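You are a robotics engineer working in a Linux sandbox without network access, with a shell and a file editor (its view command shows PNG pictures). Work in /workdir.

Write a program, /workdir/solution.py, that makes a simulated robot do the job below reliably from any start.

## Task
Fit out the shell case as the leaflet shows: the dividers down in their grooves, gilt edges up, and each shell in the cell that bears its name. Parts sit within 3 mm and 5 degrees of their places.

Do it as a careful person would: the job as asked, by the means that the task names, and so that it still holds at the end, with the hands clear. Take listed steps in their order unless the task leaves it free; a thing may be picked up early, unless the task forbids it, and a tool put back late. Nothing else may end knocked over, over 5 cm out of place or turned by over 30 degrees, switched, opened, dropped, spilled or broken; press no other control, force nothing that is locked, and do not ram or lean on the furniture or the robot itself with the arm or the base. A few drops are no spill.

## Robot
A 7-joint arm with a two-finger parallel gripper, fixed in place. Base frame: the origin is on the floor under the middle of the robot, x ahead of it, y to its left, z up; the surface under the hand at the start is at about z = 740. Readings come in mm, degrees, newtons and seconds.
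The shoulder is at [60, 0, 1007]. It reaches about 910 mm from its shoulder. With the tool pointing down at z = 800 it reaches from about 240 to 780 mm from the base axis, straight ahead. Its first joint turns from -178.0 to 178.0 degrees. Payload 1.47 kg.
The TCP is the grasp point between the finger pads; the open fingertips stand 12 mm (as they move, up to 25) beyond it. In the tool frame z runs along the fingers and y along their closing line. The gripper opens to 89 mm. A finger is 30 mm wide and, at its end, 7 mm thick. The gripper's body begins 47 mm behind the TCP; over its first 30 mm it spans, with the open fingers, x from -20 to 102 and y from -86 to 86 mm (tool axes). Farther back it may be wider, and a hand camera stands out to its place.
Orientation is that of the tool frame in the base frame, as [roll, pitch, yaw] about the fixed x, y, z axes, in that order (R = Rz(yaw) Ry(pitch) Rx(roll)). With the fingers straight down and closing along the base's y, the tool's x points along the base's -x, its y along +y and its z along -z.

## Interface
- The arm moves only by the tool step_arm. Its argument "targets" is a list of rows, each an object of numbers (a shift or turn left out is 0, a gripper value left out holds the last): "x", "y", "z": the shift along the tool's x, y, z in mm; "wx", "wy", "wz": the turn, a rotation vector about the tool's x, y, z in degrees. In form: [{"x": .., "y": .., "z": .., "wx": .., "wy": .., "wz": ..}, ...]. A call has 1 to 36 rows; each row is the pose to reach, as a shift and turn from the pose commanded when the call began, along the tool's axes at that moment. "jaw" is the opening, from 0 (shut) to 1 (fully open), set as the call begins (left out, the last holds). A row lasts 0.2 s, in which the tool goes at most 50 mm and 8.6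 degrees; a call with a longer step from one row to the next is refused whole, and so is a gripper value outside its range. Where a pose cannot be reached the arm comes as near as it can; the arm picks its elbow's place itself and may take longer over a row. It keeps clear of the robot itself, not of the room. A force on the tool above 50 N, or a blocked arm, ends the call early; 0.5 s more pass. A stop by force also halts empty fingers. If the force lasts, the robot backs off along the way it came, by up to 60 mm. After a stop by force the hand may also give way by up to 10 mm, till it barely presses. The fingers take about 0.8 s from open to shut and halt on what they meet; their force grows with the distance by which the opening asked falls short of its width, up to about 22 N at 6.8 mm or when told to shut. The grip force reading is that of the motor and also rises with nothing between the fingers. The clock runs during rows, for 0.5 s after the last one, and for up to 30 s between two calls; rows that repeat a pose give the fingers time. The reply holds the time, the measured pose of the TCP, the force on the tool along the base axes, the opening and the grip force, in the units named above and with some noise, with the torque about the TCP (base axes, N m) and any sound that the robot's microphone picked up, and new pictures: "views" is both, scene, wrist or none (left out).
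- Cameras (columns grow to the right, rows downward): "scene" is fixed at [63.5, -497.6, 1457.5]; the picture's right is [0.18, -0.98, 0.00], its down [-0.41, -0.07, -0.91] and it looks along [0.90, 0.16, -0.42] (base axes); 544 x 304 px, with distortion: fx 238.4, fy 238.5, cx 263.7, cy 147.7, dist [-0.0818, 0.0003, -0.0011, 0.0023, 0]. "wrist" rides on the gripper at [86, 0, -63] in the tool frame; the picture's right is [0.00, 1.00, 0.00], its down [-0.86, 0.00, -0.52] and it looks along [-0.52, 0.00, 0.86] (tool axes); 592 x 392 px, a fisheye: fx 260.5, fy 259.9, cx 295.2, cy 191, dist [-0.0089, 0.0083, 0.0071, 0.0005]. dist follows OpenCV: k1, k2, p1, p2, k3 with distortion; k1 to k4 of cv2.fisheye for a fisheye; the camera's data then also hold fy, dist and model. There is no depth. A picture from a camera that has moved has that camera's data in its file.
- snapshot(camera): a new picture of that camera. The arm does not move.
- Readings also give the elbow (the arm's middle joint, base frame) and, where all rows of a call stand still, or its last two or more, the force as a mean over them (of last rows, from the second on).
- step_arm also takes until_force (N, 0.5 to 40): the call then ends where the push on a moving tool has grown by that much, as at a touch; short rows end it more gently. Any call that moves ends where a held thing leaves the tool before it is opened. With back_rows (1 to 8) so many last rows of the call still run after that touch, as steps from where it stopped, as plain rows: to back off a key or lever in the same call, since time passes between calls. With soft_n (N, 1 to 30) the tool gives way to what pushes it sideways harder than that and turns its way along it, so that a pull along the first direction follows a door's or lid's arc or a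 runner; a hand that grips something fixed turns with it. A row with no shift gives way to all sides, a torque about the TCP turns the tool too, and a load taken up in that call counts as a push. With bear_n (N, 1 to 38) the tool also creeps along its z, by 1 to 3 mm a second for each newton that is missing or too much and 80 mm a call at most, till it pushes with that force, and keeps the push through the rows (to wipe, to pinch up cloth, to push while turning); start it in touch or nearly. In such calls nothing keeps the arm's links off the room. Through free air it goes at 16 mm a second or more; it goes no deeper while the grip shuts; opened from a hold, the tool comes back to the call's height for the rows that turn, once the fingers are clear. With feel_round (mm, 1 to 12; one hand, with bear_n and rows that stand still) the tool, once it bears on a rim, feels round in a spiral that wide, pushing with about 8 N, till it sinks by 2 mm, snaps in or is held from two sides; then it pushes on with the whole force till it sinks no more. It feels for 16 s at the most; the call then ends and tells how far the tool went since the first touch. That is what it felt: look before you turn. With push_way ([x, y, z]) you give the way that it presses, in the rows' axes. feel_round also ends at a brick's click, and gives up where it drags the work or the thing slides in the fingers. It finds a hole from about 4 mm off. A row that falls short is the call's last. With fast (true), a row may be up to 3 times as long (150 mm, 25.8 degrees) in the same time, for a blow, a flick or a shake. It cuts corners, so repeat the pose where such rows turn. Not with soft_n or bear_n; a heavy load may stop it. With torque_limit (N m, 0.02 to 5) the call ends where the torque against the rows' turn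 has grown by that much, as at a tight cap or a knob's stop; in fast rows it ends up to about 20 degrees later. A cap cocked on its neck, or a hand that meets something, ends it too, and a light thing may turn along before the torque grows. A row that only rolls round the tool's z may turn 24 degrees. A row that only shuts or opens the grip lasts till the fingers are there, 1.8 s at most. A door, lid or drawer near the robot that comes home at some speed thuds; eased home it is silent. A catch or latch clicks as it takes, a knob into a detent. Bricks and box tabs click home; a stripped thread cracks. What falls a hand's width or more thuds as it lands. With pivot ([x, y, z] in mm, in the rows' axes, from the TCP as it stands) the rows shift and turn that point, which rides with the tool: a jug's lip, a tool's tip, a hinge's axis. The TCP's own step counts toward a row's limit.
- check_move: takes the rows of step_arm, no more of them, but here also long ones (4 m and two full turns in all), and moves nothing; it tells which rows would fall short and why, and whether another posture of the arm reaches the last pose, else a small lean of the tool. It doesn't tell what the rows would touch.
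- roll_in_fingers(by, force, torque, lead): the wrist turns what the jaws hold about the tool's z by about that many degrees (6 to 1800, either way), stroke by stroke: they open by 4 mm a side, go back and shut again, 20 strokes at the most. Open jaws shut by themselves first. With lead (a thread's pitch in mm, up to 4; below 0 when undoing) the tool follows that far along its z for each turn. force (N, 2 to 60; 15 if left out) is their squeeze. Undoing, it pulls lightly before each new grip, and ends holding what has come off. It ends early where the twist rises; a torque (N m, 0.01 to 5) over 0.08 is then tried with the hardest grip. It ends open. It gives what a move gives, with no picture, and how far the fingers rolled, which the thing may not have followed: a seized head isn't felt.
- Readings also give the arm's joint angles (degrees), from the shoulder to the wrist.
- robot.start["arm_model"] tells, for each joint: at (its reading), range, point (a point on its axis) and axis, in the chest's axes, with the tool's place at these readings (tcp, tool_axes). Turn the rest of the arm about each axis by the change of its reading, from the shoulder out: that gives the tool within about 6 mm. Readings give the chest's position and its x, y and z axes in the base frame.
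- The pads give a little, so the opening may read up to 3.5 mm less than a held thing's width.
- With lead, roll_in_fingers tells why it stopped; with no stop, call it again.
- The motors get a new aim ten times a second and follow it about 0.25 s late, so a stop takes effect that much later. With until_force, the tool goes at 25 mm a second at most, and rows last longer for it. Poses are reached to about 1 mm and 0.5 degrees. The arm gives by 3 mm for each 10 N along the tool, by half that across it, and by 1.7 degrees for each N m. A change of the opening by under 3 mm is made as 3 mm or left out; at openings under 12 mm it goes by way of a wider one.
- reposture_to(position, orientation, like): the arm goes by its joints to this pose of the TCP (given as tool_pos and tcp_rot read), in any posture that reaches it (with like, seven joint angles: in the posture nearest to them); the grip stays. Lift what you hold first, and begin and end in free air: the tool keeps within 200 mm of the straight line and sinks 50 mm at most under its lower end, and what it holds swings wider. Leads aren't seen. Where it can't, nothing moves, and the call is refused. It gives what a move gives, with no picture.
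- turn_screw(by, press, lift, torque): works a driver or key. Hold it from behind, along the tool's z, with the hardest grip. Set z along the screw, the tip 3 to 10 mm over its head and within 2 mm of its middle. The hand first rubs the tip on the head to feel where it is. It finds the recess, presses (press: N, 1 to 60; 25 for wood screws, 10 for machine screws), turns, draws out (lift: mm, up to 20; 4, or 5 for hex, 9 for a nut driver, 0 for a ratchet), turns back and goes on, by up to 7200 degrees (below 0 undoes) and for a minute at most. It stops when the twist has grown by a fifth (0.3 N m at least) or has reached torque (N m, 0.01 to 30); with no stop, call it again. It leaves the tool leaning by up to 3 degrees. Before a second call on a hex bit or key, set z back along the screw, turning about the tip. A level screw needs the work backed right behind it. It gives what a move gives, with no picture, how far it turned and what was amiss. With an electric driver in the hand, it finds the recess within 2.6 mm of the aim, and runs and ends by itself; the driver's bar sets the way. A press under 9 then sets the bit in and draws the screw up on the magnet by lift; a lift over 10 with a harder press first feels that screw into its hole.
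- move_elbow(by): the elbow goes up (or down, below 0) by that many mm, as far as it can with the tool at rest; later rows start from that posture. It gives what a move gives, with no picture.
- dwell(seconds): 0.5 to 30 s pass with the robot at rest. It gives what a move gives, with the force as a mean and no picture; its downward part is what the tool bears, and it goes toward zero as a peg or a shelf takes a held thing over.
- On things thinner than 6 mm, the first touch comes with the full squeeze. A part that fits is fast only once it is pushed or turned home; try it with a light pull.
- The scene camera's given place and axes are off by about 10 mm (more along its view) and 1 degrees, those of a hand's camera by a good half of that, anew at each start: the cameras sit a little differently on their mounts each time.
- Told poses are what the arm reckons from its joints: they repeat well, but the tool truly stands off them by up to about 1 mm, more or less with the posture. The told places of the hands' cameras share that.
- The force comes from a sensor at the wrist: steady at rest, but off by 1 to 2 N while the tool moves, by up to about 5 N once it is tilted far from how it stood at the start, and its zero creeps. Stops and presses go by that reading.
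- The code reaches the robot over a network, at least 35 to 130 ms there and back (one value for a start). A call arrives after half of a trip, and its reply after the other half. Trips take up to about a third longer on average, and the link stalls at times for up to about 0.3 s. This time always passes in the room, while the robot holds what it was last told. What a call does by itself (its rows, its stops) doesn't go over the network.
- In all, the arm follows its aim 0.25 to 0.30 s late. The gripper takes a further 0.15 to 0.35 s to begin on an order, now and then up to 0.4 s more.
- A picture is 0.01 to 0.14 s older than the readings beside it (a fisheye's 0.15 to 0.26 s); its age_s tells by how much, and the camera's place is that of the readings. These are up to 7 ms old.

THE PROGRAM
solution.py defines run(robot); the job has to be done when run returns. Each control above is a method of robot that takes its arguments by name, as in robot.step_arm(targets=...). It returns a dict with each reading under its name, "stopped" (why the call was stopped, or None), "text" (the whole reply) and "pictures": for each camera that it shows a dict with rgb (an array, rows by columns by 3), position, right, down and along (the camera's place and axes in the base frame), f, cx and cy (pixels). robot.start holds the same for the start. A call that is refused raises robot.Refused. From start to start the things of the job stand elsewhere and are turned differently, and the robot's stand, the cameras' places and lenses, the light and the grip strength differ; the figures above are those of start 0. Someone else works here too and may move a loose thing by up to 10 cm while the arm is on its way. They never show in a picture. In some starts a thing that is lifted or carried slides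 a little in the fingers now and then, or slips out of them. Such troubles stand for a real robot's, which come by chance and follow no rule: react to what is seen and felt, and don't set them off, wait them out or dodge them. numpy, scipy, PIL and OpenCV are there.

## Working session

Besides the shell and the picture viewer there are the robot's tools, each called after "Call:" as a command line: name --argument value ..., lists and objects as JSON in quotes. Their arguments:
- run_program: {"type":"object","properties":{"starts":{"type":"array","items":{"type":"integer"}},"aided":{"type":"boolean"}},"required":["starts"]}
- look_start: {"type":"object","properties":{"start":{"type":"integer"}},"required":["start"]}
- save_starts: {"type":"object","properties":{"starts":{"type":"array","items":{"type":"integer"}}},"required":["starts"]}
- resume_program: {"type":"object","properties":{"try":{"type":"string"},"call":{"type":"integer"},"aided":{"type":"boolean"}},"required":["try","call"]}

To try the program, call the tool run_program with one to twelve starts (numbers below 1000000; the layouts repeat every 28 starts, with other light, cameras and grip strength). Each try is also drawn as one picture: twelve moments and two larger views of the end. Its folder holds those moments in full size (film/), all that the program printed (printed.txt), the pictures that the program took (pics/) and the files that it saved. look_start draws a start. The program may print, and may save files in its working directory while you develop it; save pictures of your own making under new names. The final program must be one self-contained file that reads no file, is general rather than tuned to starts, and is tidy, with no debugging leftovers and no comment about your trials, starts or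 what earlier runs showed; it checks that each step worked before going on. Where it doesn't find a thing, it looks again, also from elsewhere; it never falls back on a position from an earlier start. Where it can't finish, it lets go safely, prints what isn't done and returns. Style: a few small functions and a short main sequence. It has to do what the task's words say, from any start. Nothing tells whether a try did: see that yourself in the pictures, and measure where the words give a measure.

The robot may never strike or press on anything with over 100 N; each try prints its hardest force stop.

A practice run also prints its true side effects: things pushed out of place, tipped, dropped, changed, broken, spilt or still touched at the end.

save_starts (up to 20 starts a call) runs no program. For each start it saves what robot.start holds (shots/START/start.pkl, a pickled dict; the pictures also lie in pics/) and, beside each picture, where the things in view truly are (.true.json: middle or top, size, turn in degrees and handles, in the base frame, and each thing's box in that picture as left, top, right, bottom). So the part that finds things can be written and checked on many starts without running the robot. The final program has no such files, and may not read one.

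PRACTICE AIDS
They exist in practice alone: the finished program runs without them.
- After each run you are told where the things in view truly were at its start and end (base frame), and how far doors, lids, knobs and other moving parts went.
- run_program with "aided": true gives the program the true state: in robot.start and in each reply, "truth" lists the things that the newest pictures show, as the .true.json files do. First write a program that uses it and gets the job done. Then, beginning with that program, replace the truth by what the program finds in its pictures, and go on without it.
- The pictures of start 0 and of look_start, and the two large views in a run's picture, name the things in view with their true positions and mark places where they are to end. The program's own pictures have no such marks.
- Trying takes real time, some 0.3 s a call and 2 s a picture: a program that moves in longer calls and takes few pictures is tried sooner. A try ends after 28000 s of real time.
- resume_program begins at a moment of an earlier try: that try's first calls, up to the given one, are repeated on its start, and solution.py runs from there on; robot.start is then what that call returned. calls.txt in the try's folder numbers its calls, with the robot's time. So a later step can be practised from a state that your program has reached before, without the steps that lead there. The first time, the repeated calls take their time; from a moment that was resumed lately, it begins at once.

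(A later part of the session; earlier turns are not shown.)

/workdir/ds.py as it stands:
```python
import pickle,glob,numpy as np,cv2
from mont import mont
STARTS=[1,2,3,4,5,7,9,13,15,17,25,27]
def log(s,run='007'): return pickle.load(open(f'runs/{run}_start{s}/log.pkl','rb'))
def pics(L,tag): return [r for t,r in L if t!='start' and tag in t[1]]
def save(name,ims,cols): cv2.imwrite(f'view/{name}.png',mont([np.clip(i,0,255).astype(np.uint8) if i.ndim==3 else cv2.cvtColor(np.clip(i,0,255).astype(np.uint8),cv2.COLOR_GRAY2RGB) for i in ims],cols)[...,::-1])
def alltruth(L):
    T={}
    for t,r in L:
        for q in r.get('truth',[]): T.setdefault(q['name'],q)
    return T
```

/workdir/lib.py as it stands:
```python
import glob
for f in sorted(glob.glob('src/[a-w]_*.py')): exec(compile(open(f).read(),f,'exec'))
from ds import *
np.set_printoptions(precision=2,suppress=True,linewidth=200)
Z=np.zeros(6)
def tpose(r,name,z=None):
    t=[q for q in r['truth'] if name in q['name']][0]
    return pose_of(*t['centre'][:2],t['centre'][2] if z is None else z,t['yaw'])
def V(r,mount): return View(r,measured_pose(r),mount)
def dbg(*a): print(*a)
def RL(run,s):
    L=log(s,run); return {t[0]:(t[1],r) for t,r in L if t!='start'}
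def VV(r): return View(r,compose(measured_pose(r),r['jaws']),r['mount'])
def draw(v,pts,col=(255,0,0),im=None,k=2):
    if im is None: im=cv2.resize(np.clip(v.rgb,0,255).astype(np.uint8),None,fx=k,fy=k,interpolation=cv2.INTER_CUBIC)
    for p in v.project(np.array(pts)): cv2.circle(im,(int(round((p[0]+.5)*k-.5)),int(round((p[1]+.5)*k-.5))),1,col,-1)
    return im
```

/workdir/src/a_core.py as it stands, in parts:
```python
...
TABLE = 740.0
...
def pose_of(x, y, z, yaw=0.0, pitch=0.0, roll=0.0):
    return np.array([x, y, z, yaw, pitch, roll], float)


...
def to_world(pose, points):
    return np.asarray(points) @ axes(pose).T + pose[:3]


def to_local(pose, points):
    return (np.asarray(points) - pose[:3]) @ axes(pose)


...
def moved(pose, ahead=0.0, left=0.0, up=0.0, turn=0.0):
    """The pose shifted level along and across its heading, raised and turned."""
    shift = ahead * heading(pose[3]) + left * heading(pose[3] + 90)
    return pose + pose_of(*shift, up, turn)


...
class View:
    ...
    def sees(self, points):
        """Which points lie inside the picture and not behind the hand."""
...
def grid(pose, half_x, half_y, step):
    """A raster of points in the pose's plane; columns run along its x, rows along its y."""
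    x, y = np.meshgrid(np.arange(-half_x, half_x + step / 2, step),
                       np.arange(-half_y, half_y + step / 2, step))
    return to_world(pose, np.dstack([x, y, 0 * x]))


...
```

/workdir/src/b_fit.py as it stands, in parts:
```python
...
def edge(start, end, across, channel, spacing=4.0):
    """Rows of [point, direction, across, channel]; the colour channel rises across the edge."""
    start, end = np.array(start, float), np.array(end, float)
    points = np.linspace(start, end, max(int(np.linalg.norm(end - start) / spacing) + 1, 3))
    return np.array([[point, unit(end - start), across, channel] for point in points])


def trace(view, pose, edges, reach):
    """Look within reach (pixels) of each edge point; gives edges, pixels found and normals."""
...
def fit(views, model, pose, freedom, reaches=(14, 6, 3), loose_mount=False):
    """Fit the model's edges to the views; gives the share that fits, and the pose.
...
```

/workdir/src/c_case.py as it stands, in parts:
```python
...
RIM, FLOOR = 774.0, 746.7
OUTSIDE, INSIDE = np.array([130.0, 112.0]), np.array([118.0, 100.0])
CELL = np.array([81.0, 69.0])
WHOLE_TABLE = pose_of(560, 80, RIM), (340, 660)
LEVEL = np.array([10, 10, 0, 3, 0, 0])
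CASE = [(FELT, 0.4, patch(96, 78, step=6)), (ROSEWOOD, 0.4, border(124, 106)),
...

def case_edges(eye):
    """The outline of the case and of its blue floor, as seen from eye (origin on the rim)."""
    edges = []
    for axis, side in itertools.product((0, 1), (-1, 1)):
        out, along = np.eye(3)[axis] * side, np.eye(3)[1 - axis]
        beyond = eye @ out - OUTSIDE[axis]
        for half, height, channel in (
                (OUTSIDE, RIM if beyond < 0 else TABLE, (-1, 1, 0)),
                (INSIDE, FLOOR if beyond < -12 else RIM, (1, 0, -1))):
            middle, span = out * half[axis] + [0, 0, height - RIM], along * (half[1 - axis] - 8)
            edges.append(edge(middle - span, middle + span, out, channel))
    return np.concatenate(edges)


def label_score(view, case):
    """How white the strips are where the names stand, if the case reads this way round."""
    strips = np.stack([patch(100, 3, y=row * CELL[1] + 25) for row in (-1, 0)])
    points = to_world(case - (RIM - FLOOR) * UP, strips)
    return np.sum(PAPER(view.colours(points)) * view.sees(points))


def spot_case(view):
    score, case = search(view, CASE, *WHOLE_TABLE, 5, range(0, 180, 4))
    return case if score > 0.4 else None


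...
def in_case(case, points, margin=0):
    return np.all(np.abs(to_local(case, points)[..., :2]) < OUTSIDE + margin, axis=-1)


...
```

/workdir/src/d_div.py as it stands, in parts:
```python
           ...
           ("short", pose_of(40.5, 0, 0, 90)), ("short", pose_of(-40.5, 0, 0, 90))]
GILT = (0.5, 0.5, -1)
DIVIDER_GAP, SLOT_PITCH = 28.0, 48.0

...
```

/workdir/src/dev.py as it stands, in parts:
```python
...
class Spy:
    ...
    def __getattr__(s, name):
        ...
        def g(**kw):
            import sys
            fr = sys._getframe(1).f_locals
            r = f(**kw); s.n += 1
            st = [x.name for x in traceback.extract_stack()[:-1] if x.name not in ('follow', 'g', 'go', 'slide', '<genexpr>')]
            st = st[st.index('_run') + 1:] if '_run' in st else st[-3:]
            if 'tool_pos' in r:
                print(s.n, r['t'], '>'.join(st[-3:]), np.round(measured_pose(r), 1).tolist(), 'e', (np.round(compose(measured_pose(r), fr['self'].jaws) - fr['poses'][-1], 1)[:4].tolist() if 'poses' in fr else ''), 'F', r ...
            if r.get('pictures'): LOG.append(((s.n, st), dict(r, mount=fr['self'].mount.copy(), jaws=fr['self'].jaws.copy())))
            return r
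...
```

```bash
cd /workdir && sed -n 84,104p runs/013_start7/calls_log.txt | cut -c1-300; cat runs/013_start7/printed.txt | tail -20; sed -n 1,12p runs/013_start7/calls.txt | cut -c1-300
```

```text
84 127.6 look_down>look_from>travel [504.9, 207.6, 897.1, 25.0, 14.9, -0.0] e [0.1, 0.5, 0.2, -0.0] F [0.1, 0.5, 0.4] [-0.06, 0.01, -0.03] g 88.9 0.0 j [11, 0, 14, 134, 0, 31, 0] {}  
85 128.6 look_down>look_from>look [504.6, 207.7, 896.8, 25.1, 14.7, -0.0] e [-0.3, 0.5, -0.2, 0.1] F [-0.3, -0.1, 0.1] [0.0, -0.04, -0.02] g 88.9 0.1 j [11, 0, 14, 134, 0, 31, 0] {}  
86 130.8 fetch_divider>grip_divider>open_to [504.6, 207.7, 896.8, 25.1, 14.7, -0.0] e [-0.3, 0.5, -0.2, 0.1] F [-0.2, -0.1, 0.0] [0.01, -0.03, -0.01] g 50.2 0.0 j [11, 0, 14, 134, 0, 31, 0] {'jaw': 0.5617977528089888}  
87 132.0 grip_divider>look_from>travel [558.1, 283.9, 849.8, 8.5, 19.9, 0.3] e [0.4, 0.3, -0.2, -0.2] F [-0.2, 0.1, 0.1] [-0.02, -0.04, -0.02] g 50.2 0.1 j [22, 19, 9, 120, -24, 24, 42] {}  
88 132.8 grip_divider>look_from>travel [557.7, 283.3, 838.9, 8.6, 19.9, 0.3] e [-0.0, -0.3, -0.7, -0.1] F [-0.1, 0.0, -0.2] [-0.02, -0.03, -0.03] g 50.2 0.0 j [22, 20, 8, 121, -25, 23, 42] {}  
89 133.8 grip_divider>look_from>look [557.5, 283.4, 839.1, 8.6, 19.9, 0.3] e [-0.2, -0.1, -0.3, -0.1] F [-0.1, 0.3, -0.1] [-0.06, -0.02, -0.04] g 50.2 0.0 j [22, 20, 8, 121, -25, 23, 42] {}  
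90 135.3 fetch_divider>grip_divider>open_to [557.5, 283.4, 839.1, 8.6, 19.9, 0.3] e [-0.2, -0.1, -0.3, -0.1] F [-0.2, 0.2, 0.2] [-0.04, -0.03, -0.03] g 28.1 0.1 j [22, 20, 8, 121, -25, 23, 42] {'jaw': 0.3146067415730337}  
91 136.1 fit_divider>fetch_divider>grip_divider [558.2, 283.7, 809.8, 8.7, 19.9, -0.1] e [0.4, 0.3, 0.2, 0.0] F [-0.6, 0.3, 0.1] [-0.04, -0.08, -0.03] g 28.1 0.0 j [24, 24, 5, 120, -28, 19, 46] {}  
92 138.8 fit_divider>fetch_divider>grip_divider [557.8, 283.3, 779.8, 8.8, 19.9, -0.1] e [0.0, -0.1, 0.2, 0.1] F [0.1, -0.2, 0.0] [0.02, 0.0, 0.0] g 28.1 0.2 j [26, 27, 3, 120, -31, 16, 48] {'until_force': 5}  
93 140.4 grip_divider>close_on>open_to [557.8, 283.3, 779.8, 8.8, 19.9, -0.1] e [0.0, -0.1, 0.2, 0.1] F [0.1, -0.1, 0.1] [-0.01, 0.0, -0.02] g 6.1 27.0 j [26, 27, 3, 120, -31, 16, 48] {'jaw': 0.0}  
94 141.6 run>attempt>fit_divider [557.1, 283.6, 794.6, 8.8, 19.9, -0.1] e [-0.7, 0.2, 0.0, 0.1] F [0.0, 0.1, -0.4] [-0.02, -0.02, -0.03] g 6.1 27.0 j [26, 25, 4, 121, -30, 18, 47] {}  
95 142.8 run>attempt>fit_divider [557.7, 282.8, 830.1, 8.8, 19.8, -0.1] e [-0.1, -0.6, 0.5, 0.1] F [-0.1, -0.2, -0.4] [0.02, -0.02, -0.01] g 6.1 27.7 j [23, 21, 7, 121, -26, 22, 43] {}  
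96 144.7 fit_divider>aim_divider>travel [564.6, 138.9, 829.6, -42.1, 19.8, 0.1] e [-6.3, 136.0, 0.6, 47.7] F [0.0, -0.1, -0.1] [-0.01, 0.0, -0.01] g 0.0 23.1 j [28, 17, -9, 124, -28, 33, 85] {} stopped in row 7: the held thing left the tool; the commande 
97 145.5 attempt>let_go>withdraw [564.4, 139.3, 829.5, -42.1, 19.8, 0.2] e [0.2, 0.3, 0.2, -0.1] F [-0.2, -0.3, 0.1] [0.04, -0.01, 0.0] g 0.0 22.5 j [28, 17, -9, 124, -28, 33, 85] {}  
98 147.5 attempt>fit_divider>open_to [564.4, 139.3, 829.5, -42.1, 19.8, 0.2] e [0.2, 0.3, 0.2, -0.1] F [0.0, -0.1, 0.0] [0.01, 0.02, -0.01] g 88.9 0.1 j [28, 17, -9, 124, -28, 33, 85] {'jaw': 1.0}  
99 148.3 look_down>look_from>travel [564.5, 138.6, 850.3, -42.1, 19.8, 0.2] e [0.3, -0.4, 0.3, -0.1] F [-0.1, -0.1, -0.3] [0.01, -0.03, -0.01] g 88.9 0.1 j [28, 14, -8, 123, -27, 36, 83] {}  
100 150.1 look_down>look_from>travel [539.4, 0.1, 887.5, 0.1, 15.0, 0.2] e [0.3, -0.1, 0.6, -0.0] F [0.0, -0.2, 0.0] [0.03, -0.02, 0.0] g 88.9 0.1 j [11, -1, -11, 137, 0, 29, 0] {}  
101 151.1 look_down>look_from>look [539.2, 0.0, 887.4, 0.0, 15.0, 0.2] e [0.0, -0.2, 0.3, -0.1] F [-0.3, -0.2, -0.1] [0.03, -0.04, -0.01] g 88.9 0.0 j [11, -1, -11, 137, 0, 28, 0] {}  
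102 152.5 look_down>look_from>travel [595.2, 60.7, 891.8, 6.0, 17.6, 0.2] e [0.9, -0.0, -0.1, -0.3] F [-0.1, 0.1, 0.3] [-0.01, -0.02, -0.03] g 88.9 0.1 j [14, 8, -7, 126, 2, 28, -1] {}  
103 153.9 look_down>look_from>travel [582.6, 180.9, 901.6, 18.6, 22.3, 0.1] e [0.1, -0.1, -0.1, -0.2] F [-0.2, 0.1, -0.4] [-0.02, -0.04, -0.04] g 88.9 0.1 j [20, 8, -1, 127, 0, 22, 0] {}  
104 154.9 look_down>look_from>travel [521.6, 214.5, 906.5, 24.7, 25.1, 0.3] e [0.3, -0.5, -0.1, -0.4] F [0.0, -0.4, 0.0] [0.05, 0.01, -0.01] g 88.9 0.0 j [22, -1, 2, 139, 1, 17, 0] {}  
Traceback (most recent call last):
  File "solution.py", line 1276, in run
    _run(Spy(robot))
    ~~~~^^^^^^^^^^^^
  File "solution.py", line 1238, in run
    attempt(bench, fit_divider, index)
    ~~~~~~~^^^^^^^^^^^^^^^^^^^^^^^^^^^
  File "solution.py", line 1219, in attempt
    return step(bench, *arguments)
  File "solution.py", line 834, in fit_divider
    grip = fetch_divider(bench, kind, groove, len(GROOVES) - index)
  File "solution.py", line 752, in fetch_divider
    raise Trouble(f"there is no {kind} divider in the rack")
<run_path>.Trouble: there is no long divider in the rack
1 4.6 s step_arm
2 7.8 s step_arm
3 8.8 s step_arm
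4 10.3 s step_arm
5 12.0 s step_arm
6 13.4 s step_arm
7 14.4 s step_arm
8 15.9 s step_arm
9 16.9 s step_arm
10 17.9 s step_arm
11 19.0 s step_arm
12 20.1 s step_arm
```

```bash
cd /workdir && python - <<'E'
import re
s=open('src/c_case.py').read()
old=s[s.index('def case_edges(eye):'):s.index('def label_score')]
new='''def case_edges(eye, divided=False):
    """The outline of the case as seen from eye (origin on the rim), and its floor or gilt grid."""
    edges = []
    for axis, side in itertools.product((0, 1), (-1, 1)):
        out, along = np.eye(3)[axis] * side, np.eye(3)[1 - axis]
        beyond, length = eye @ out - OUTSIDE[axis], INSIDE[1 - axis] - 8
        lines = [(OUTSIDE[axis], RIM if beyond < 0 else TABLE, -length, length, (-1, 1, 0))]
        if divided:
            pitch = CELL[1 - axis]
            lines += [(CELL[axis] / 2 - 3 * face, RIM, middle - pitch / 2 + 8, middle + pitch / 2 - 8,
                       face * np.array(GILT)) for face in (-1, 1) for middle in (-pitch, 0, pitch)]
        else:
            lines += [(INSIDE[axis], FLOOR if beyond < -12 else RIM, -length, length, (1, 0, -1))]
        for offset, height, start, end, channel in lines:
            middle = out * offset + [0, 0, height - RIM]
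            edges.append(edge(middle + start * along, middle + end * along, out, channel))
    return np.concatenate(edges)


'''
s=s.replace(old,new).replace('LEVEL = np','GILT = (0.5, 0.5, -1)\nLEVEL = np')
open('src/c_case.py','w').write(s)
s=open('src/d_div.py').read().replace('GILT = (0.5, 0.5, -1)\n','')
open('src/d_div.py','w').write(s)
E
cat > t2.py <<'E'
from lib import *
for s in (1,4,5):
    R=RL('013',s)
    ks=[k for k in R if 'place_shell' in R[k][0] and 'survey' not in R[k][0]]
    case=None
    rows=[]
    for k in ks:
        v=VV(R[k][1])
        if case is None:
            k0=[q for q in R if 'find_case' in R[q][0] and q<k][-1]; v0=VV(R[k0][1])
            case=fit([v0],case_edges,spot_case(v0),LEVEL)[1]; case=max((case,moved(case,turn=180)),key=lambda c:label_score(v0,c))
            case=fit([v0],lambda e:case_edges(e,True),case,LEVEL)[1]; print(case)
        if not in_case(case,v.position,90): continue
        a,p=fit([v],case_edges,case,LEVEL); b,q=fit([v],lambda e:case_edges(e,True),case,LEVEL)
        rows.append((k,'lay' if 'lay_in_cell'==R[k][0][-2] else 'hi',a,(p-case)[[0,1,3]],b,(q-case)[[0,1,3]]))
    last=None
    for r in rows:
        if r[1]=='lay' or r[4]<0.7 or np.abs(r[5]).max()>1: print(s,r[0],r[1],'%.2f'%r[2],r[3],'%.2f'%r[4],r[5])
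E
python t2.py | awk 'NR<130' | cut -c1-90
```

```text
Traceback (most recent call last):
  File "/workdir/t2.py", line 10, in <module>
    k0=[q for q in R if 'find_case' in R[q][0] and q<k][-1]; v0=VV(R[k0][1])
       ~~~~~~~~~~~~~~~~~~~~~~~~~~~~~~~~~~~~~~~~~~~~~~~~^^^^
IndexError: list index out of range
```

```bash
cd /workdir && python - <<'E'
from lib import *
R=RL('013',1)
print([(k,R[k][0][-4:]) for k in list(R)[:14]])
E
sed -i "s/st = st\[st.index('_run') + 1:\] if '_run' in st else st\[-3:\]/st = st[len(st) - st[::-1].index('run'):] if 'run' in st else st/" src/dev.py; grep -n "st = " src/dev.py
sed -i "s/ks=\[k for k in R if 'place_shell' in R\[k\]\[0\] and 'survey' not in R\[k\]\[0\]\]/ks=[k for k in R if k>{1:210,4:404,5:216}[s]]/; s/k0=\[q for q in R if 'find_case' in R\[q\]\[0\] and q<k\]\[-1\]/k0=[q for q in R if q<k][-1]/" t2.py; python t2.py | awk 'NR<130' | cut -c1-90
```

```text
[(3, ['get_bearings', 'look_from', 'look']), (7, ['get_bearings', 'look_from', 'look']), (11, ['look_down', 'look_from', 'look']), (15, ['look_down', 'look_from', 'look']), (17, ['calibrate', 'look_from', 'look']), (20, ['calibrate', 'look_from', 'look']), (24, ['calibrate', 'look_from', 'look']), (27, ['calibrate', 'look_from', 'look']), (29, ['calibrate', 'look_from', 'look']), (32, ['calibrate', 'look_from', 'look']), (36, ['look_down', 'look_from', 'look']), (40, ['seek', 'look_from', 'look']), (44, ['look_down', 'look_from', 'look']), (48, ['grip_divider', 'look_from', 'look'])]
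20:            st = [x.name for x in traceback.extract_stack()[:-1] if x.name not in ('follow', 'g', 'go', 'slide', '<genexpr>')]
21:            st = st[len(st) - st[::-1].index('run'):] if 'run' in st else st
[568.51 155.69 774.   172.43  -0.     0.  ]
1 241 lay 0.24 [ 0.9   0.44 -0.1 ] 0.82 [ 0.75  0.61 -0.12]
1 246 lay 0.26 [ 0.7   0.69 -0.1 ] 0.81 [ 0.62  0.83 -0.06]
1 251 lay 0.24 [ 0.61  0.56 -0.09] 0.77 [ 0.48  0.76 -0.1 ]
1 275 lay 0.32 [ 0.75  0.34 -0.06] 0.79 [ 0.53  0.54 -0.03]
1 280 lay 0.29 [ 0.71  0.42 -0.07] 0.83 [ 0.51  0.59 -0.02]
1 285 lay 0.37 [ 0.86  0.66 -0.11] 0.82 [ 0.8   0.82 -0.06]
1 299 hi 0.51 [-10.16   2.87  -0.02] 0.43 [-10.13   2.9   -0.04]
1 309 lay 0.66 [-0.02  0.18 -0.07] 0.89 [ 0.47  0.32 -0.18]
1 337 lay 0.52 [ 0.12 -0.23 -0.08] 0.82 [ 0.85 -0.36 -0.28]
1 348 hi 0.50 [ 0.32 -0.3   0.04] 0.44 [3.18 0.27 1.  ]
1 375 lay 0.56 [ 0.31  0.47 -0.04] 0.93 [ 0.26  0.29 -0.1 ]
1 419 hi 0.53 [0.58 1.37 0.03] 0.73 [ 0.41 -1.11 -0.03]
1 458 hi 0.73 [ 1.19 -0.29 -0.09] 0.88 [ 1.   -0.71 -0.04]
1 465 hi 0.46 [0.58 0.89 0.06] 0.53 [ 0.78  1.06 -0.13]
1 476 lay 0.53 [0.29 0.09 0.04] 0.88 [0.41 0.09 0.01]
1 657 hi 0.40 [ 5.86  0.19 -0.17] 0.99 [ 1.01  0.64 -0.14]
1 663 hi 0.47 [ 6.25  0.34 -0.14] 0.99 [ 1.24  0.77 -0.14]
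1 673 lay 0.51 [0.8  2.93 0.15] 0.91 [ 0.36  0.1  -0.02]
1 701 hi 0.72 [ 1.08  0.01 -0.1 ] 0.86 [ 1.02 -0.37 -0.02]
1 806 hi 0.66 [-0.16  1.53  0.1 ] 0.99 [0.04 1.43 0.07]
1 831 lay 0.79 [-0.73  0.36  0.09] 0.92 [0.05 0.39 0.04]
1 877 lay 0.77 [-0.46  0.71  0.04] 0.93 [0.32 0.66 0.05]
1 944 lay 0.50 [-0.01  0.76  0.03] 0.96 [ 0.53  0.65 -0.01]
1 949 lay 0.50 [ 0.03  0.14 -0.03] 0.93 [ 0.36  0.13 -0.  ]
[594.28 302.17 774.   268.71  -0.     0.  ]
4 407 hi 0.87 [ 1.53  0.29 -0.05] 0.90 [1.27 0.18 0.07]
4 421 hi 0.85 [-0.08  1.11  0.06] 0.94 [-0.03  1.28  0.08]
4 435 lay 0.60 [ 1.85  0.27 -0.16] 0.78 [0.93 0.06 0.16]
4 459 lay 0.15 [-3.11  4.41 -3.72] 0.35 [-0.12 -1.13  0.53]
4 464 lay 0.16 [-3.01  4.06 -3.45] 0.45 [-8.67 -1.03  0.16]
4 469 lay 0.15 [-3.01  3.93 -3.14] 0.18 [ 0.67 -0.59  0.26]
4 489 hi 0.37 [-0.59  0.63 -0.02] 0.68 [-0.52  0.48 -0.11]
4 499 lay 0.50 [-0.01 -1.26 -0.03] 0.70 [ 0.06  0.36 -0.03]
4 504 lay 0.48 [ 0.12 -0.61 -0.02] 0.68 [0.26 0.68 0.01]
4 509 lay 0.46 [-0.03 -1.13 -0.03] 0.72 [ 0.03  0.4  -0.02]
4 523 hi 0.52 [-0.62  0.54 -0.17] 0.68 [-0.71  0.38 -0.17]
4 533 lay 0.62 [ 0.17 -0.93 -0.01] 0.76 [ 0.24  0.61 -0.01]
4 544 hi 0.78 [-1.89 -0.25 -0.03] 0.84 [-1.58  0.3  -0.14]
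4 559 lay 0.49 [-1.9   0.04 -0.03] 0.39 [-0.48 -0.43  0.34]
4 570 hi 0.55 [-1.57  0.3  -0.25] 0.84 [-1.71  0.33 -0.23]
4 594 hi 0.70 [-2.05  0.28 -0.21] 0.85 [-1.83  0.28 -0.21]
4 606 hi 0.38 [-1.13  0.17 -0.11] 0.83 [-1.75  0.17 -0.22]
4 618 hi 0.37 [-1.02  0.21 -0.12] 0.84 [-1.59  0.22 -0.24]
4 630 hi 0.79 [-1.8   0.24 -0.12] 0.88 [-1.55  0.27 -0.19]
4 643 hi 0.77 [-1.75  0.07 -0.07] 0.84 [-1.81  0.25 -0.1 ]
4 655 hi 0.54 [-1.64  0.26 -0.23] 0.80 [-1.72  0.19 -0.22]
4 667 hi 0.65 [-1.93  0.43 -0.25] 0.84 [-1.82  0.42 -0.23]
4 679 hi 0.76 [-2.06  0.06 -0.19] 0.90 [-1.81  0.04 -0.21]
4 691 hi 0.38 [-1.45  0.32 -0.16] 0.85 [-1.87  0.3  -0.24]
4 703 hi 0.77 [-2.09  0.11 -0.17] 0.89 [-1.84  0.11 -0.19]
4 715 hi 0.64 [-1.88  0.17 -0.2 ] 0.88 [-1.77  0.07 -0.19]
4 738 lay 0.64 [-0.76  0.03 -0.01] 0.66 [-0.76 -0.11 -0.02]
4 749 hi 0.66 [-1.8  -0.01  0.2 ] 0.61 [-2.57 -0.23  0.28]
4 754 hi 0.56 [-7.62 -0.07  0.27] 0.56 [-4.06 -0.07  0.13]
4 767 hi 0.57 [-7.33 -0.06  0.27] 0.47 [-3.23 -0.01  0.15]
4 772 hi 0.87 [-1.16  0.41  0.23] 0.75 [-1.53  0.04  0.39]
4 776 hi 0.60 [-3.22 -0.08  0.02] 0.54 [-3.36  0.17  0.04]
4 786 hi 0.86 [-2.68  1.26  0.31] 0.94 [-2.66  1.49  0.28]
4 789 hi 0.37 [-3.68  7.05  0.22] 0.29 [-2.69  4.33 -2.41]
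4 812 lay 0.52 [-2.5  -0.04  0.21] 0.55 [-3.14  0.01  0.3 ]
4 815 hi 0.82 [-2.47 -0.12  0.21] 0.72 [-2.77  0.42  0.23]
4 817 lay 0.46 [1.52 0.21 0.29] 0.57 [-2.99  0.31  0.34]
4 820 hi 0.84 [-2.65  0.16  0.23] 0.69 [-2.92  0.63  0.25]
4 822 lay 0.46 [1.53 0.17 0.23] 0.56 [-3.    0.19  0.32]
4 825 hi 0.81 [-2.66 -0.17  0.21] 0.70 [-2.92  0.32  0.27]
4 846 lay 0.45 [1.21 0.22 0.25] 0.57 [-3.26  0.31  0.36]
4 849 hi 0.84 [-2.71 -0.16  0.23] 0.70 [-2.98  0.27  0.28]
4 851 lay 0.47 [1.53 0.21 0.2 ] 0.54 [-3.17  0.3   0.33]
4 854 hi 0.85 [-2.61 -0.29  0.22] 0.70 [-2.88  0.21  0.23]
4 856 lay 0.45 [1.35 0.08 0.24] 0.56 [-3.33  0.21  0.36]
4 859 hi 0.84 [-2.74 -0.18  0.18] 0.70 [-3.01  0.31  0.24]
4 880 lay 0.61 [-1.2   0.02  0.29] 0.74 [-2.13 -0.26  0.26]
4 891 hi 0.39 [-3.05  0.18  0.35] 0.54 [-3.31  0.32  0.47]
4 896 hi 0.80 [-3.19 -0.05  0.41] 0.79 [-3.53  0.44  0.46]
4 901 hi 0.37 [-3.13 -0.05  0.25] 0.55 [-3.28  0.12  0.44]
4 914 hi 0.41 [-3.14 -0.15  0.33] 0.97 [-3.29  0.44  0.58]
4 919 hi 0.84 [-3.25 -0.11  0.41] 0.85 [-3.61  0.25  0.53]
4 924 hi 0.39 [-3.11  0.03  0.28] 0.96 [-3.22  0.59  0.58]
4 929 hi 0.88 [-2.29  0.38  0.41] 0.83 [-2.6   0.32  0.49]
4 933 hi 0.61 [-3.91 -0.02  0.28] 0.81 [-4.03 -0.2   0.33]
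4 943 hi 0.84 [-3.1   1.26  0.48] 0.93 [-3.15  1.47  0.45]
4 946 hi 0.33 [-2.7   0.12  0.39] 0.93 [-2.89  0.25  0.55]
4 951 hi 0.80 [-3.33 -0.14  0.4 ] 0.90 [-3.65  0.27  0.5 ]
4 956 hi 0.34 [-2.82  0.34  0.4 ] 0.95 [-3.01  0.55  0.55]
4 961 hi 0.85 [-2.05  0.29  0.42] 0.81 [-2.37  0.24  0.49]
4 965 hi 0.62 [-3.89 -0.12  0.22] 0.75 [-4.1  -0.26  0.3 ]
4 975 hi 0.84 [-3.43  1.47  0.52] 0.93 [-3.43  1.69  0.49]
4 978 hi 0.35 [-2.79  0.19  0.36] 0.93 [-3.04  0.39  0.53]
4 983 hi 0.81 [-3.21 -0.17  0.38] 0.90 [-3.56  0.18  0.5 ]
4 988 hi 0.38 [-2.65  0.3   0.41] 0.92 [-3.01  0.51  0.53]
4 993 hi 0.88 [-2.1   0.3   0.37] 0.83 [-2.45  0.26  0.47]
4 997 hi 0.60 [-3.98 -0.15  0.25] 0.75 [-4.15 -0.26  0.34]
4 1007 hi 0.80 [-3.28  1.22  0.47] 0.90 [-3.33  1.44  0.45]
4 1012 hi 0.34 [-2.86  0.34  0.41] 0.95 [-3.05  0.53  0.55]
4 1017 hi 0.86 [-3.28 -0.14  0.38] 0.88 [-3.65  0.18  0.52]
4 1022 hi 0.33 [-2.76  0.39  0.38] 0.93 [-2.91  0.56  0.52]
4 1027 hi 0.90 [-1.89  0.25  0.41] 0.85 [-2.23  0.16  0.53]
4 1031 hi 0.60 [-3.15 -1.08  0.23] 0.72 [-3.34 -1.3   0.39]
4 1041 hi 0.87 [-3.29  1.26  0.49] 0.90 [-3.17  1.44  0.39]
4 1044 hi 0.38 [-2.58  0.15  0.39] 0.94 [-2.78  0.37  0.55]
4 1049 hi 0.81 [-3.36 -0.16  0.38] 0.87 [-3.72  0.23  0.5 ]
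4 1054 hi 0.33 [-2.88  0.22  0.4 ] 0.95 [-3.05  0.4   0.54]
4 1059 hi 0.87 [-2.38  0.5   0.38] 0.86 [-2.7   0.42  0.47]
4 1063 hi 0.59 [-3.96 -0.2   0.25] 0.79 [-4.08 -0.31  0.32]
4 1073 hi 0.82 [-3.38  1.06  0.44] 0.89 [-3.31  1.27  0.39]
4 1076 hi 0.29 [-2.65  0.27  0.4 ] 0.95 [-2.79  0.43  0.53]
4 1081 hi 0.84 [-3.15 -0.15  0.38] 0.88 [-3.52  0.19  0.51]
4 1086 hi 0.40 [-2.77  0.14  0.37] 0.92 [-3.14  0.37  0.54]
4 1091 hi 0.85 [-2.08  0.55  0.41] 0.82 [-2.37  0.45  0.52]
4 1095 hi 0.61 [-3.98 -0.41  0.22] 0.66 [-4.19 -0.49  0.32]
4 1105 hi 0.84 [-3.4   1.25  0.47] 0.93 [-3.44  1.45  0.46]
4 1121 lay 0.65 [-2.72  0.22  0.51] 0.60 [-2.5   0.3   0.49]
4 1133 hi 0.49 [-3.55 -0.12  0.54] 0.91 [-3.75 -0.01  0.49]
4 1138 hi 0.78 [-3.38 -0.82  0.49] 0.86 [-3.67 -0.57  0.58]
4 1143 hi 0.49 [-3.68 -0.1   0.5 ] 0.88 [-3.85  0.03  0.46]
4 1157 hi 0.48 [-3.54  0.11  0.53] 0.91 [-3.71  0.06  0.48]
4 1162 hi 0.79 [-3.37 -0.83  0.51] 0.83 [-3.68 -0.67  0.57]
4 1167 hi 0.48 [-3.41 -0.2   0.48] 0.90 [-3.51 -0.11  0.45]
4 1179 hi 0.44 [-3.45 -0.34  0.54] 0.86 [-3.61 -0.16  0.48]
4 1184 hi 0.78 [-3.61 -0.76  0.51] 0.85 [-3.91 -0.61  0.58]
4 1189 hi 0.44 [-3.45 -0.23  0.51] 0.88 [-3.57 -0.07  0.48]
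4 1201 hi 0.49 [-3.53 -0.05  0.51] 0.89 [-3.69  0.03  0.46]
4 1206 hi 0.75 [-3.3  -0.7   0.52] 0.85 [-3.64 -0.54  0.59]
4 1211 hi 0.47 [-3.57 -0.46  0.52] 0.89 [-3.69 -0.35  0.49]
4 1218 hi 0.72 [-3.51  0.43  0.41] 1.00 [-3.63  0.75  0.67]
4 1229 lay 0.59 [-3.78  0.15  0.54] 0.67 [-3.8   0.26  0.41]
4 1240 hi 0.49 [-3.62  0.29  0.5 ] 0.81 [-3.74  0.12  0.49]
4 1246 hi 0.74 [-3.44 -0.44  0.52] 0.84 [-3.72 -0.33  0.61]
```

```bash
cd /workdir && cat > t2.py <<'E'
from lib import *
ims=[]
for s,k,case in ((4,459,(594.3,302.2,268.7)),(4,559,(592.5,302.4,268.6)),(4,812,(591.3,302.4,269)),(1,348,(568.9,155.7,172.4))):
    R=RL('013',s); v=VV(R[k][1]); case=pose_of(*case[:2],RIM,case[2])
    e=case_edges(to_local(case,v.position),True); P=to_world(case,e[:,0]); P=P[v.sees(P)]
    im=draw(v,P,k=1.5)
    f,px,n=trace(v,case,e,14)
    for p in px: cv2.circle(im,(int(p[0]*1.5+.25),int(p[1]*1.5+.25)),1,(0,255,0),-1)
    ims.append(im)
save('a',ims,2)
E
python t2.py
```

```text
(no output)
```

View /workdir/view/a.png

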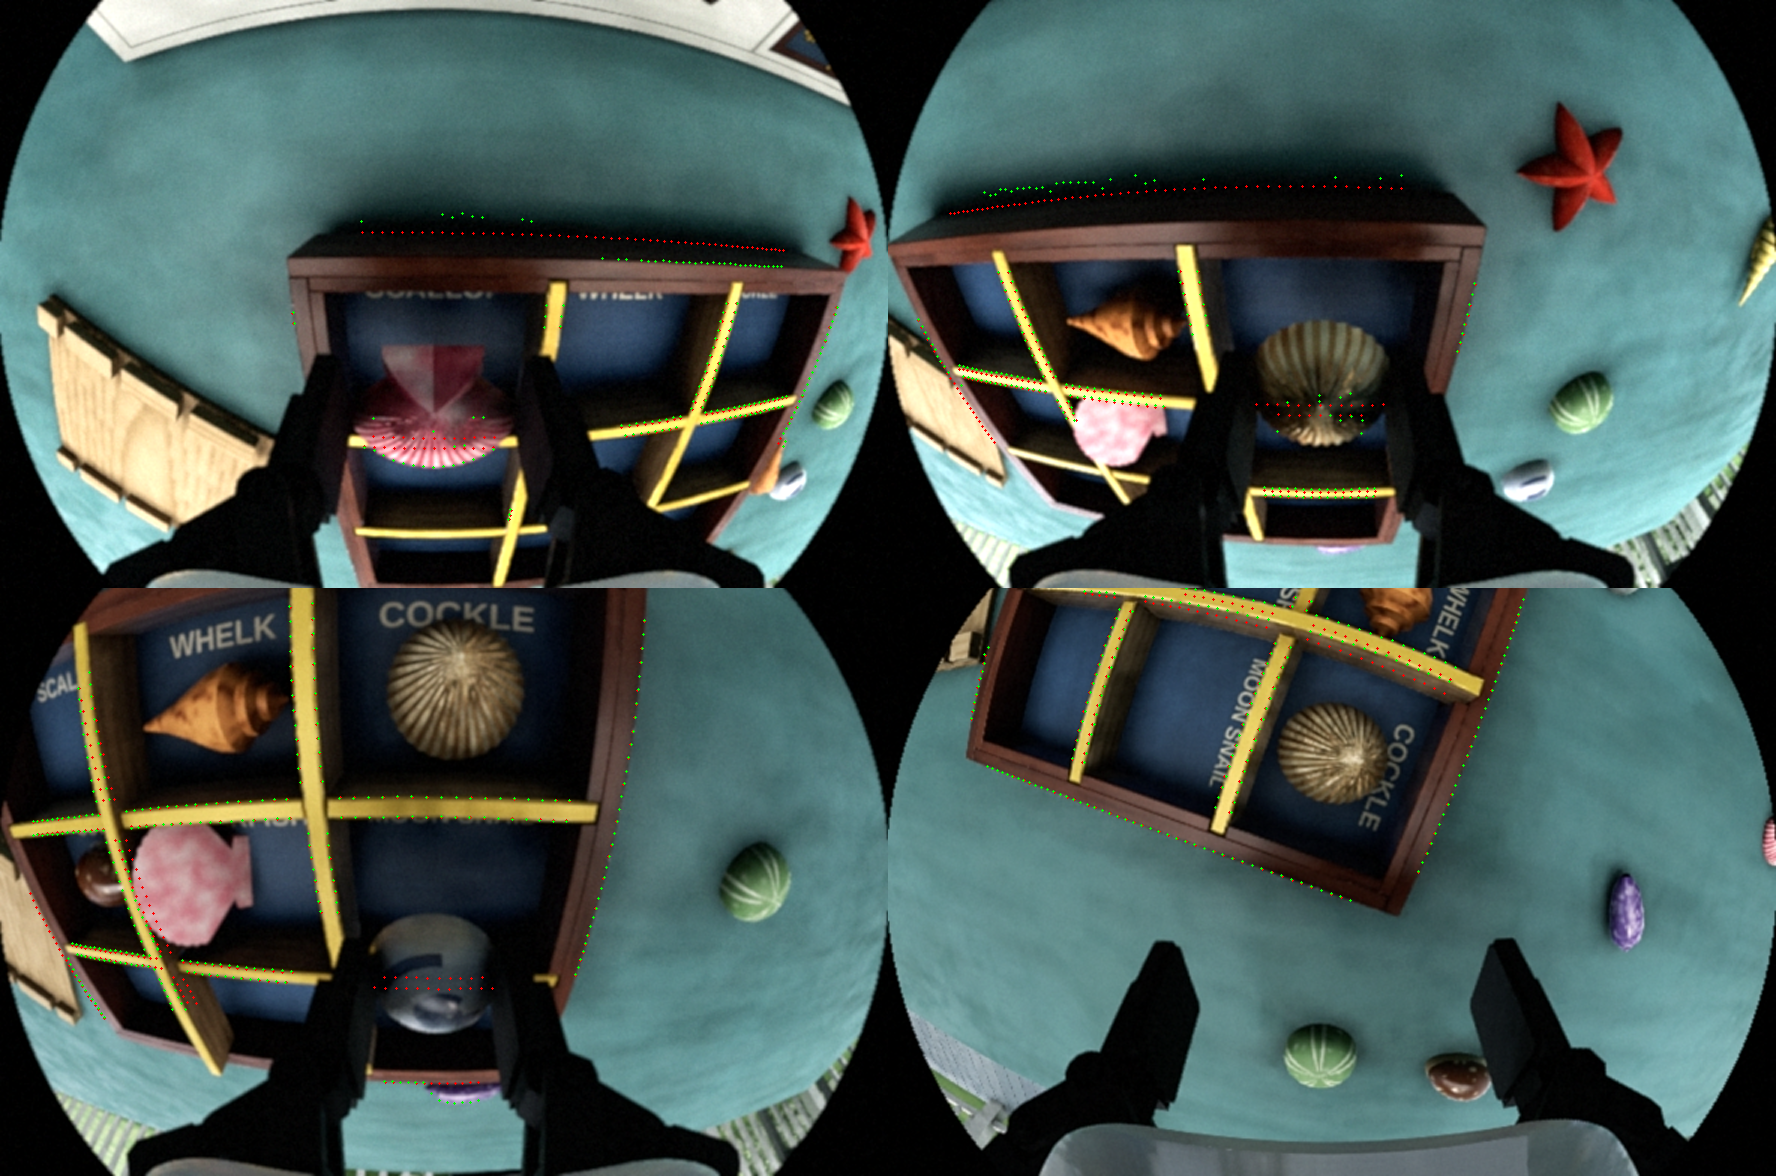

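```bash
cd /workdir && sed -n 337,356p runs/013_start1/calls_log.txt | sed 's/ j \[.*\] {/ {/' | cut -c1-210; echo; sed -n 738,745p runs/013_start4/calls_log.txt | sed 's/ j \[.*\] {/ {/'| cut -c1-210; cat > t2.py <<'E'
from lib import *
ims=[]
for s,k in ((1,337),(1,348),(1,360),(4,738),(4,749),(4,1246)):
    R=RL('013',s); v=VV(R[k][1]); ims.append(v.rgb)
save('a',ims,3)
E
python t2.py
```

```text
337 543.5 place_shell>lay_in_cell>look [480.1, 103.0, 811.7, -97.7, -0.0, 0.2] e [-0.4, 0.7, -0.5, -0.2] F [0.0, -0.4, 0.0] [0.05, -0.02, 0.0] g 43.1 20.0 {}  
338 544.4 attempt>place_shell>lay_in_cell [479.9, 100.1, 806.2, -97.7, -0.0, 0.1] e [-0.5, -0.1, -0.3, -0.0] F [-0.4, -0.6, 0.3] [0.1, -0.05, 0.0] g 43.1 20.5 {}  
339 547.3 place_shell>lay_in_cell>feel_down [480.6, 100.4, 775.7, -97.7, 0.1, 0.0] e [0.2, 0.2, 0.2, -0.0] F [-0.5, -0.3, -0.1] [0.04, -0.09, 0.0] g 42.8 20.5 {'until_force': 3.0}  
340 549.1 place_shell>lay_in_cell>feel_down [480.4, 100.2, 770.1, -97.7, 0.1, 0.0] e [0.0, -0.0, 2.6, -0.0] F [0.1, -0.4, -0.1] [0.05, 0.0, 0.0] g 42.8 20.3 {'until_force': 3.0} stopped in row 6: the force on t
341 549.9 attempt>place_shell>lay_in_cell [480.5, 101.7, 770.2, -97.7, 0.1, 0.0] e [-0.1, -0.0, 0.1, -0.0] F [-0.3, -0.7, 0.3] [0.08, -0.04, 0.0] g 42.8 20.2 {}  
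342 551.4 place_shell>lay_in_cell>open_to [480.1, 101.8, 769.8, -97.7, 0.1, -0.1] e [-0.5, 0.1, -0.3, -0.0] F [-2.2, -0.3, -0.3] [0.09, -0.04, -0.02] g 46.5 0.0 {'jaw': 0.5258426966292135}  
343 552.8 place_shell>lay_in_cell>withdraw [480.1, 101.8, 814.2, -97.7, -0.0, 0.0] e [-0.5, 0.1, 0.2, -0.0] F [0.3, -0.4, 0.0] [0.05, 0.02, 0.0] g 46.8 0.0 {}  
344 554.7 place_shell>locate_shell>open_to [480.1, 101.8, 814.0, -97.7, 0.1, 0.0] e [-0.5, 0.1, 0.0, -0.0] F [0.4, -0.6, 0.1] [0.09, 0.04, 0.0] g 88.8 0.0 {'jaw': 1.0}  
345 555.5 look_down>look_from>travel [480.2, 101.8, 850.3, -97.6, -0.0, 0.1] e [-0.4, 0.1, 0.3, 0.1] F [0.4, -0.4, 0.7] [0.06, 0.04, 0.01] g 88.8 0.0 {}  
346 559.4 look_down>look_from>travel [414.2, 87.0, 850.2, 13.8, 14.9, 0.0] e [-0.6, 0.2, 0.2, 0.2] F [0.2, -0.6, -0.2] [0.08, 0.0, 0.03] g 88.8 0.1 {}  
347 560.2 look_down>look_from>travel [414.6, 86.8, 826.5, 13.7, 14.8, 0.0] e [-0.2, 0.0, -0.4, 0.1] F [0.3, -0.5, -0.1] [0.07, 0.02, 0.03] g 88.8 0.1 {}  
348 561.2 look_down>look_from>look [414.1, 86.4, 826.9, 13.7, 14.9, 0.0] e [-0.7, -0.4, 0.1, 0.0] F [0.5, -0.3, 0.0] [0.03, 0.05, 0.03] g 88.8 0.1 {}  
349 563.3 place_shell>nudge_shell>open_to [414.1, 86.4, 826.9, 13.7, 14.9, 0.0] e [-0.7, -0.4, 0.1, 0.0] F [0.3, -0.3, 0.1] [0.03, 0.03, 0.03] g 16.5 0.0 {'jaw': 0.1797752808988764}  
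350 567.0 place_shell>nudge_shell>travel [481.6, 100.9, 814.0, -87.4, -0.0, -0.1] e [-0.2, -0.1, 0.0, -0.2] F [0.0, -0.3, 0.0] [0.05, -0.01, 0.0] g 16.5 0.1 {}  
351 569.0 place_shell>nudge_shell>feel_down [481.4, 100.8, 793.8, -87.3, 0.1, -0.2] e [-0.4, -0.2, -0.2, -0.1] F [0.4, -0.6, 0.3] [0.09, 0.05, 0.01] g 16.5 0.0 {'until_force': 2.5}  
352 570.8 place_shell>nudge_shell>feel_down [481.9, 100.9, 789.5, -87.3, 0.1, -0.1] e [0.1, -0.1, 6.5, -0.1] F [0.1, -0.6, 0.1] [0.08, 0.04, 0.0] g 16.5 0.2 {'until_force': 2.5} stopped in row 6: the force on t
353 571.6 attempt>place_shell>nudge_shell [482.1, 100.8, 789.4, -87.3, 0.1, -0.1] e [0.3, -0.2, 1.1, -0.1] F [0.1, -0.7, 2.2] [0.05, 0.06, 0.0] g 16.5 0.1 {}  
354 573.8 attempt>place_shell>nudge_shell [481.0, 101.1, 788.5, -100.0, 0.1, 0.0] e [0.3, 0.2, 0.2, 0.1] F [0.5, 0.0, 0.6] [0.02, 0.05, 0.01] g 16.5 0.0 {}  
355 575.1 place_shell>nudge_shell>withdraw [480.9, 101.0, 813.8, -99.9, 0.1, 0.0] e [0.2, 0.1, -0.2, 0.2] F [0.3, -0.3, 0.1] [0.04, 0.03, 0.01] g 16.5 0.1 {}  
356 577.1 place_shell>locate_shell>open_to [480.9, 101.0, 813.8, -100.3, 0.1, 0.0] e [0.2, 0.1, -0.2, -0.2] F [0.2, -0.2, 0.2] [0.02, 0.01, 0.0] g 88.5 0.0 {'jaw': 1.0}  

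738 1156.3 place_shell>lay_in_cell>look [589.5, 382.6, 813.7, 88.7, 0.3, -0.3] e [-0.0, -0.6, 0.3, 0.2] F [0.0, -0.8, -1.1] [0.12, -0.01, 0.01] g 31.5 24.9 {}  
739 1157.4 attempt>place_shell>lay_in_cell [594.0, 383.4, 807.7, 88.7, -0.3, 0.1] e [0.3, 0.2, 0.1, 0.0] F [0.1, -0.8, -1.0] [0.13, -0.01, 0.0] g 31.5 24.6 {}  
740 1160.3 place_shell>lay_in_cell>feel_down [594.1, 383.3, 776.4, 88.7, -0.3, 0.1] e [0.4, 0.1, -0.2, 0.0] F [0.0, -0.3, -0.5] [0.06, -0.01, 0.01] g 31.5 25.0 {'until_force': 3.0}  
741 1162.0 place_shell>lay_in_cell>feel_down [594.2, 383.4, 773.3, 88.7, -0.3, 0.1] e [0.5, 0.2, 4.7, 0.0] F [-0.3, -0.7, 0.0] [0.1, -0.04, 0.01] g 31.5 24.2 {'until_force': 3.0} stopped in row 5: the force on 
742 1162.8 attempt>place_shell>lay_in_cell [593.3, 383.0, 773.6, 88.6, -0.3, -0.0] e [1.3, -0.3, 0.3, -0.1] F [2.4, 0.2, -1.2] [0.08, -0.06, -0.03] g 31.5 24.4 {}  
743 1164.4 place_shell>lay_in_cell>open_to [594.2, 382.6, 773.9, 88.6, -0.3, -0.1] e [0.5, -0.7, 0.6, -0.1] F [2.4, -0.2, -1.0] [0.04, -0.04, -0.01] g 35.0 0.1 {'jaw': 0.398876404494382}  
744 1165.9 place_shell>lay_in_cell>withdraw [594.1, 383.2, 814.1, 88.6, -0.2, -0.0] e [0.4, -0.1, 0.1, -0.1] F [0.1, -0.7, -0.8] [0.11, 0.02, 0.0] g 35.3 0.0 {}  
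745 1167.7 place_shell>locate_shell>open_to [594.3, 383.0, 814.0, 88.6, -0.2, -0.0] e [0.6, -0.3, 0.0, -0.1] F [-0.1, -0.6, -0.6] [0.1, -0.02, 0.01] g 88.9 0.1 {'jaw': 1.0}  
```

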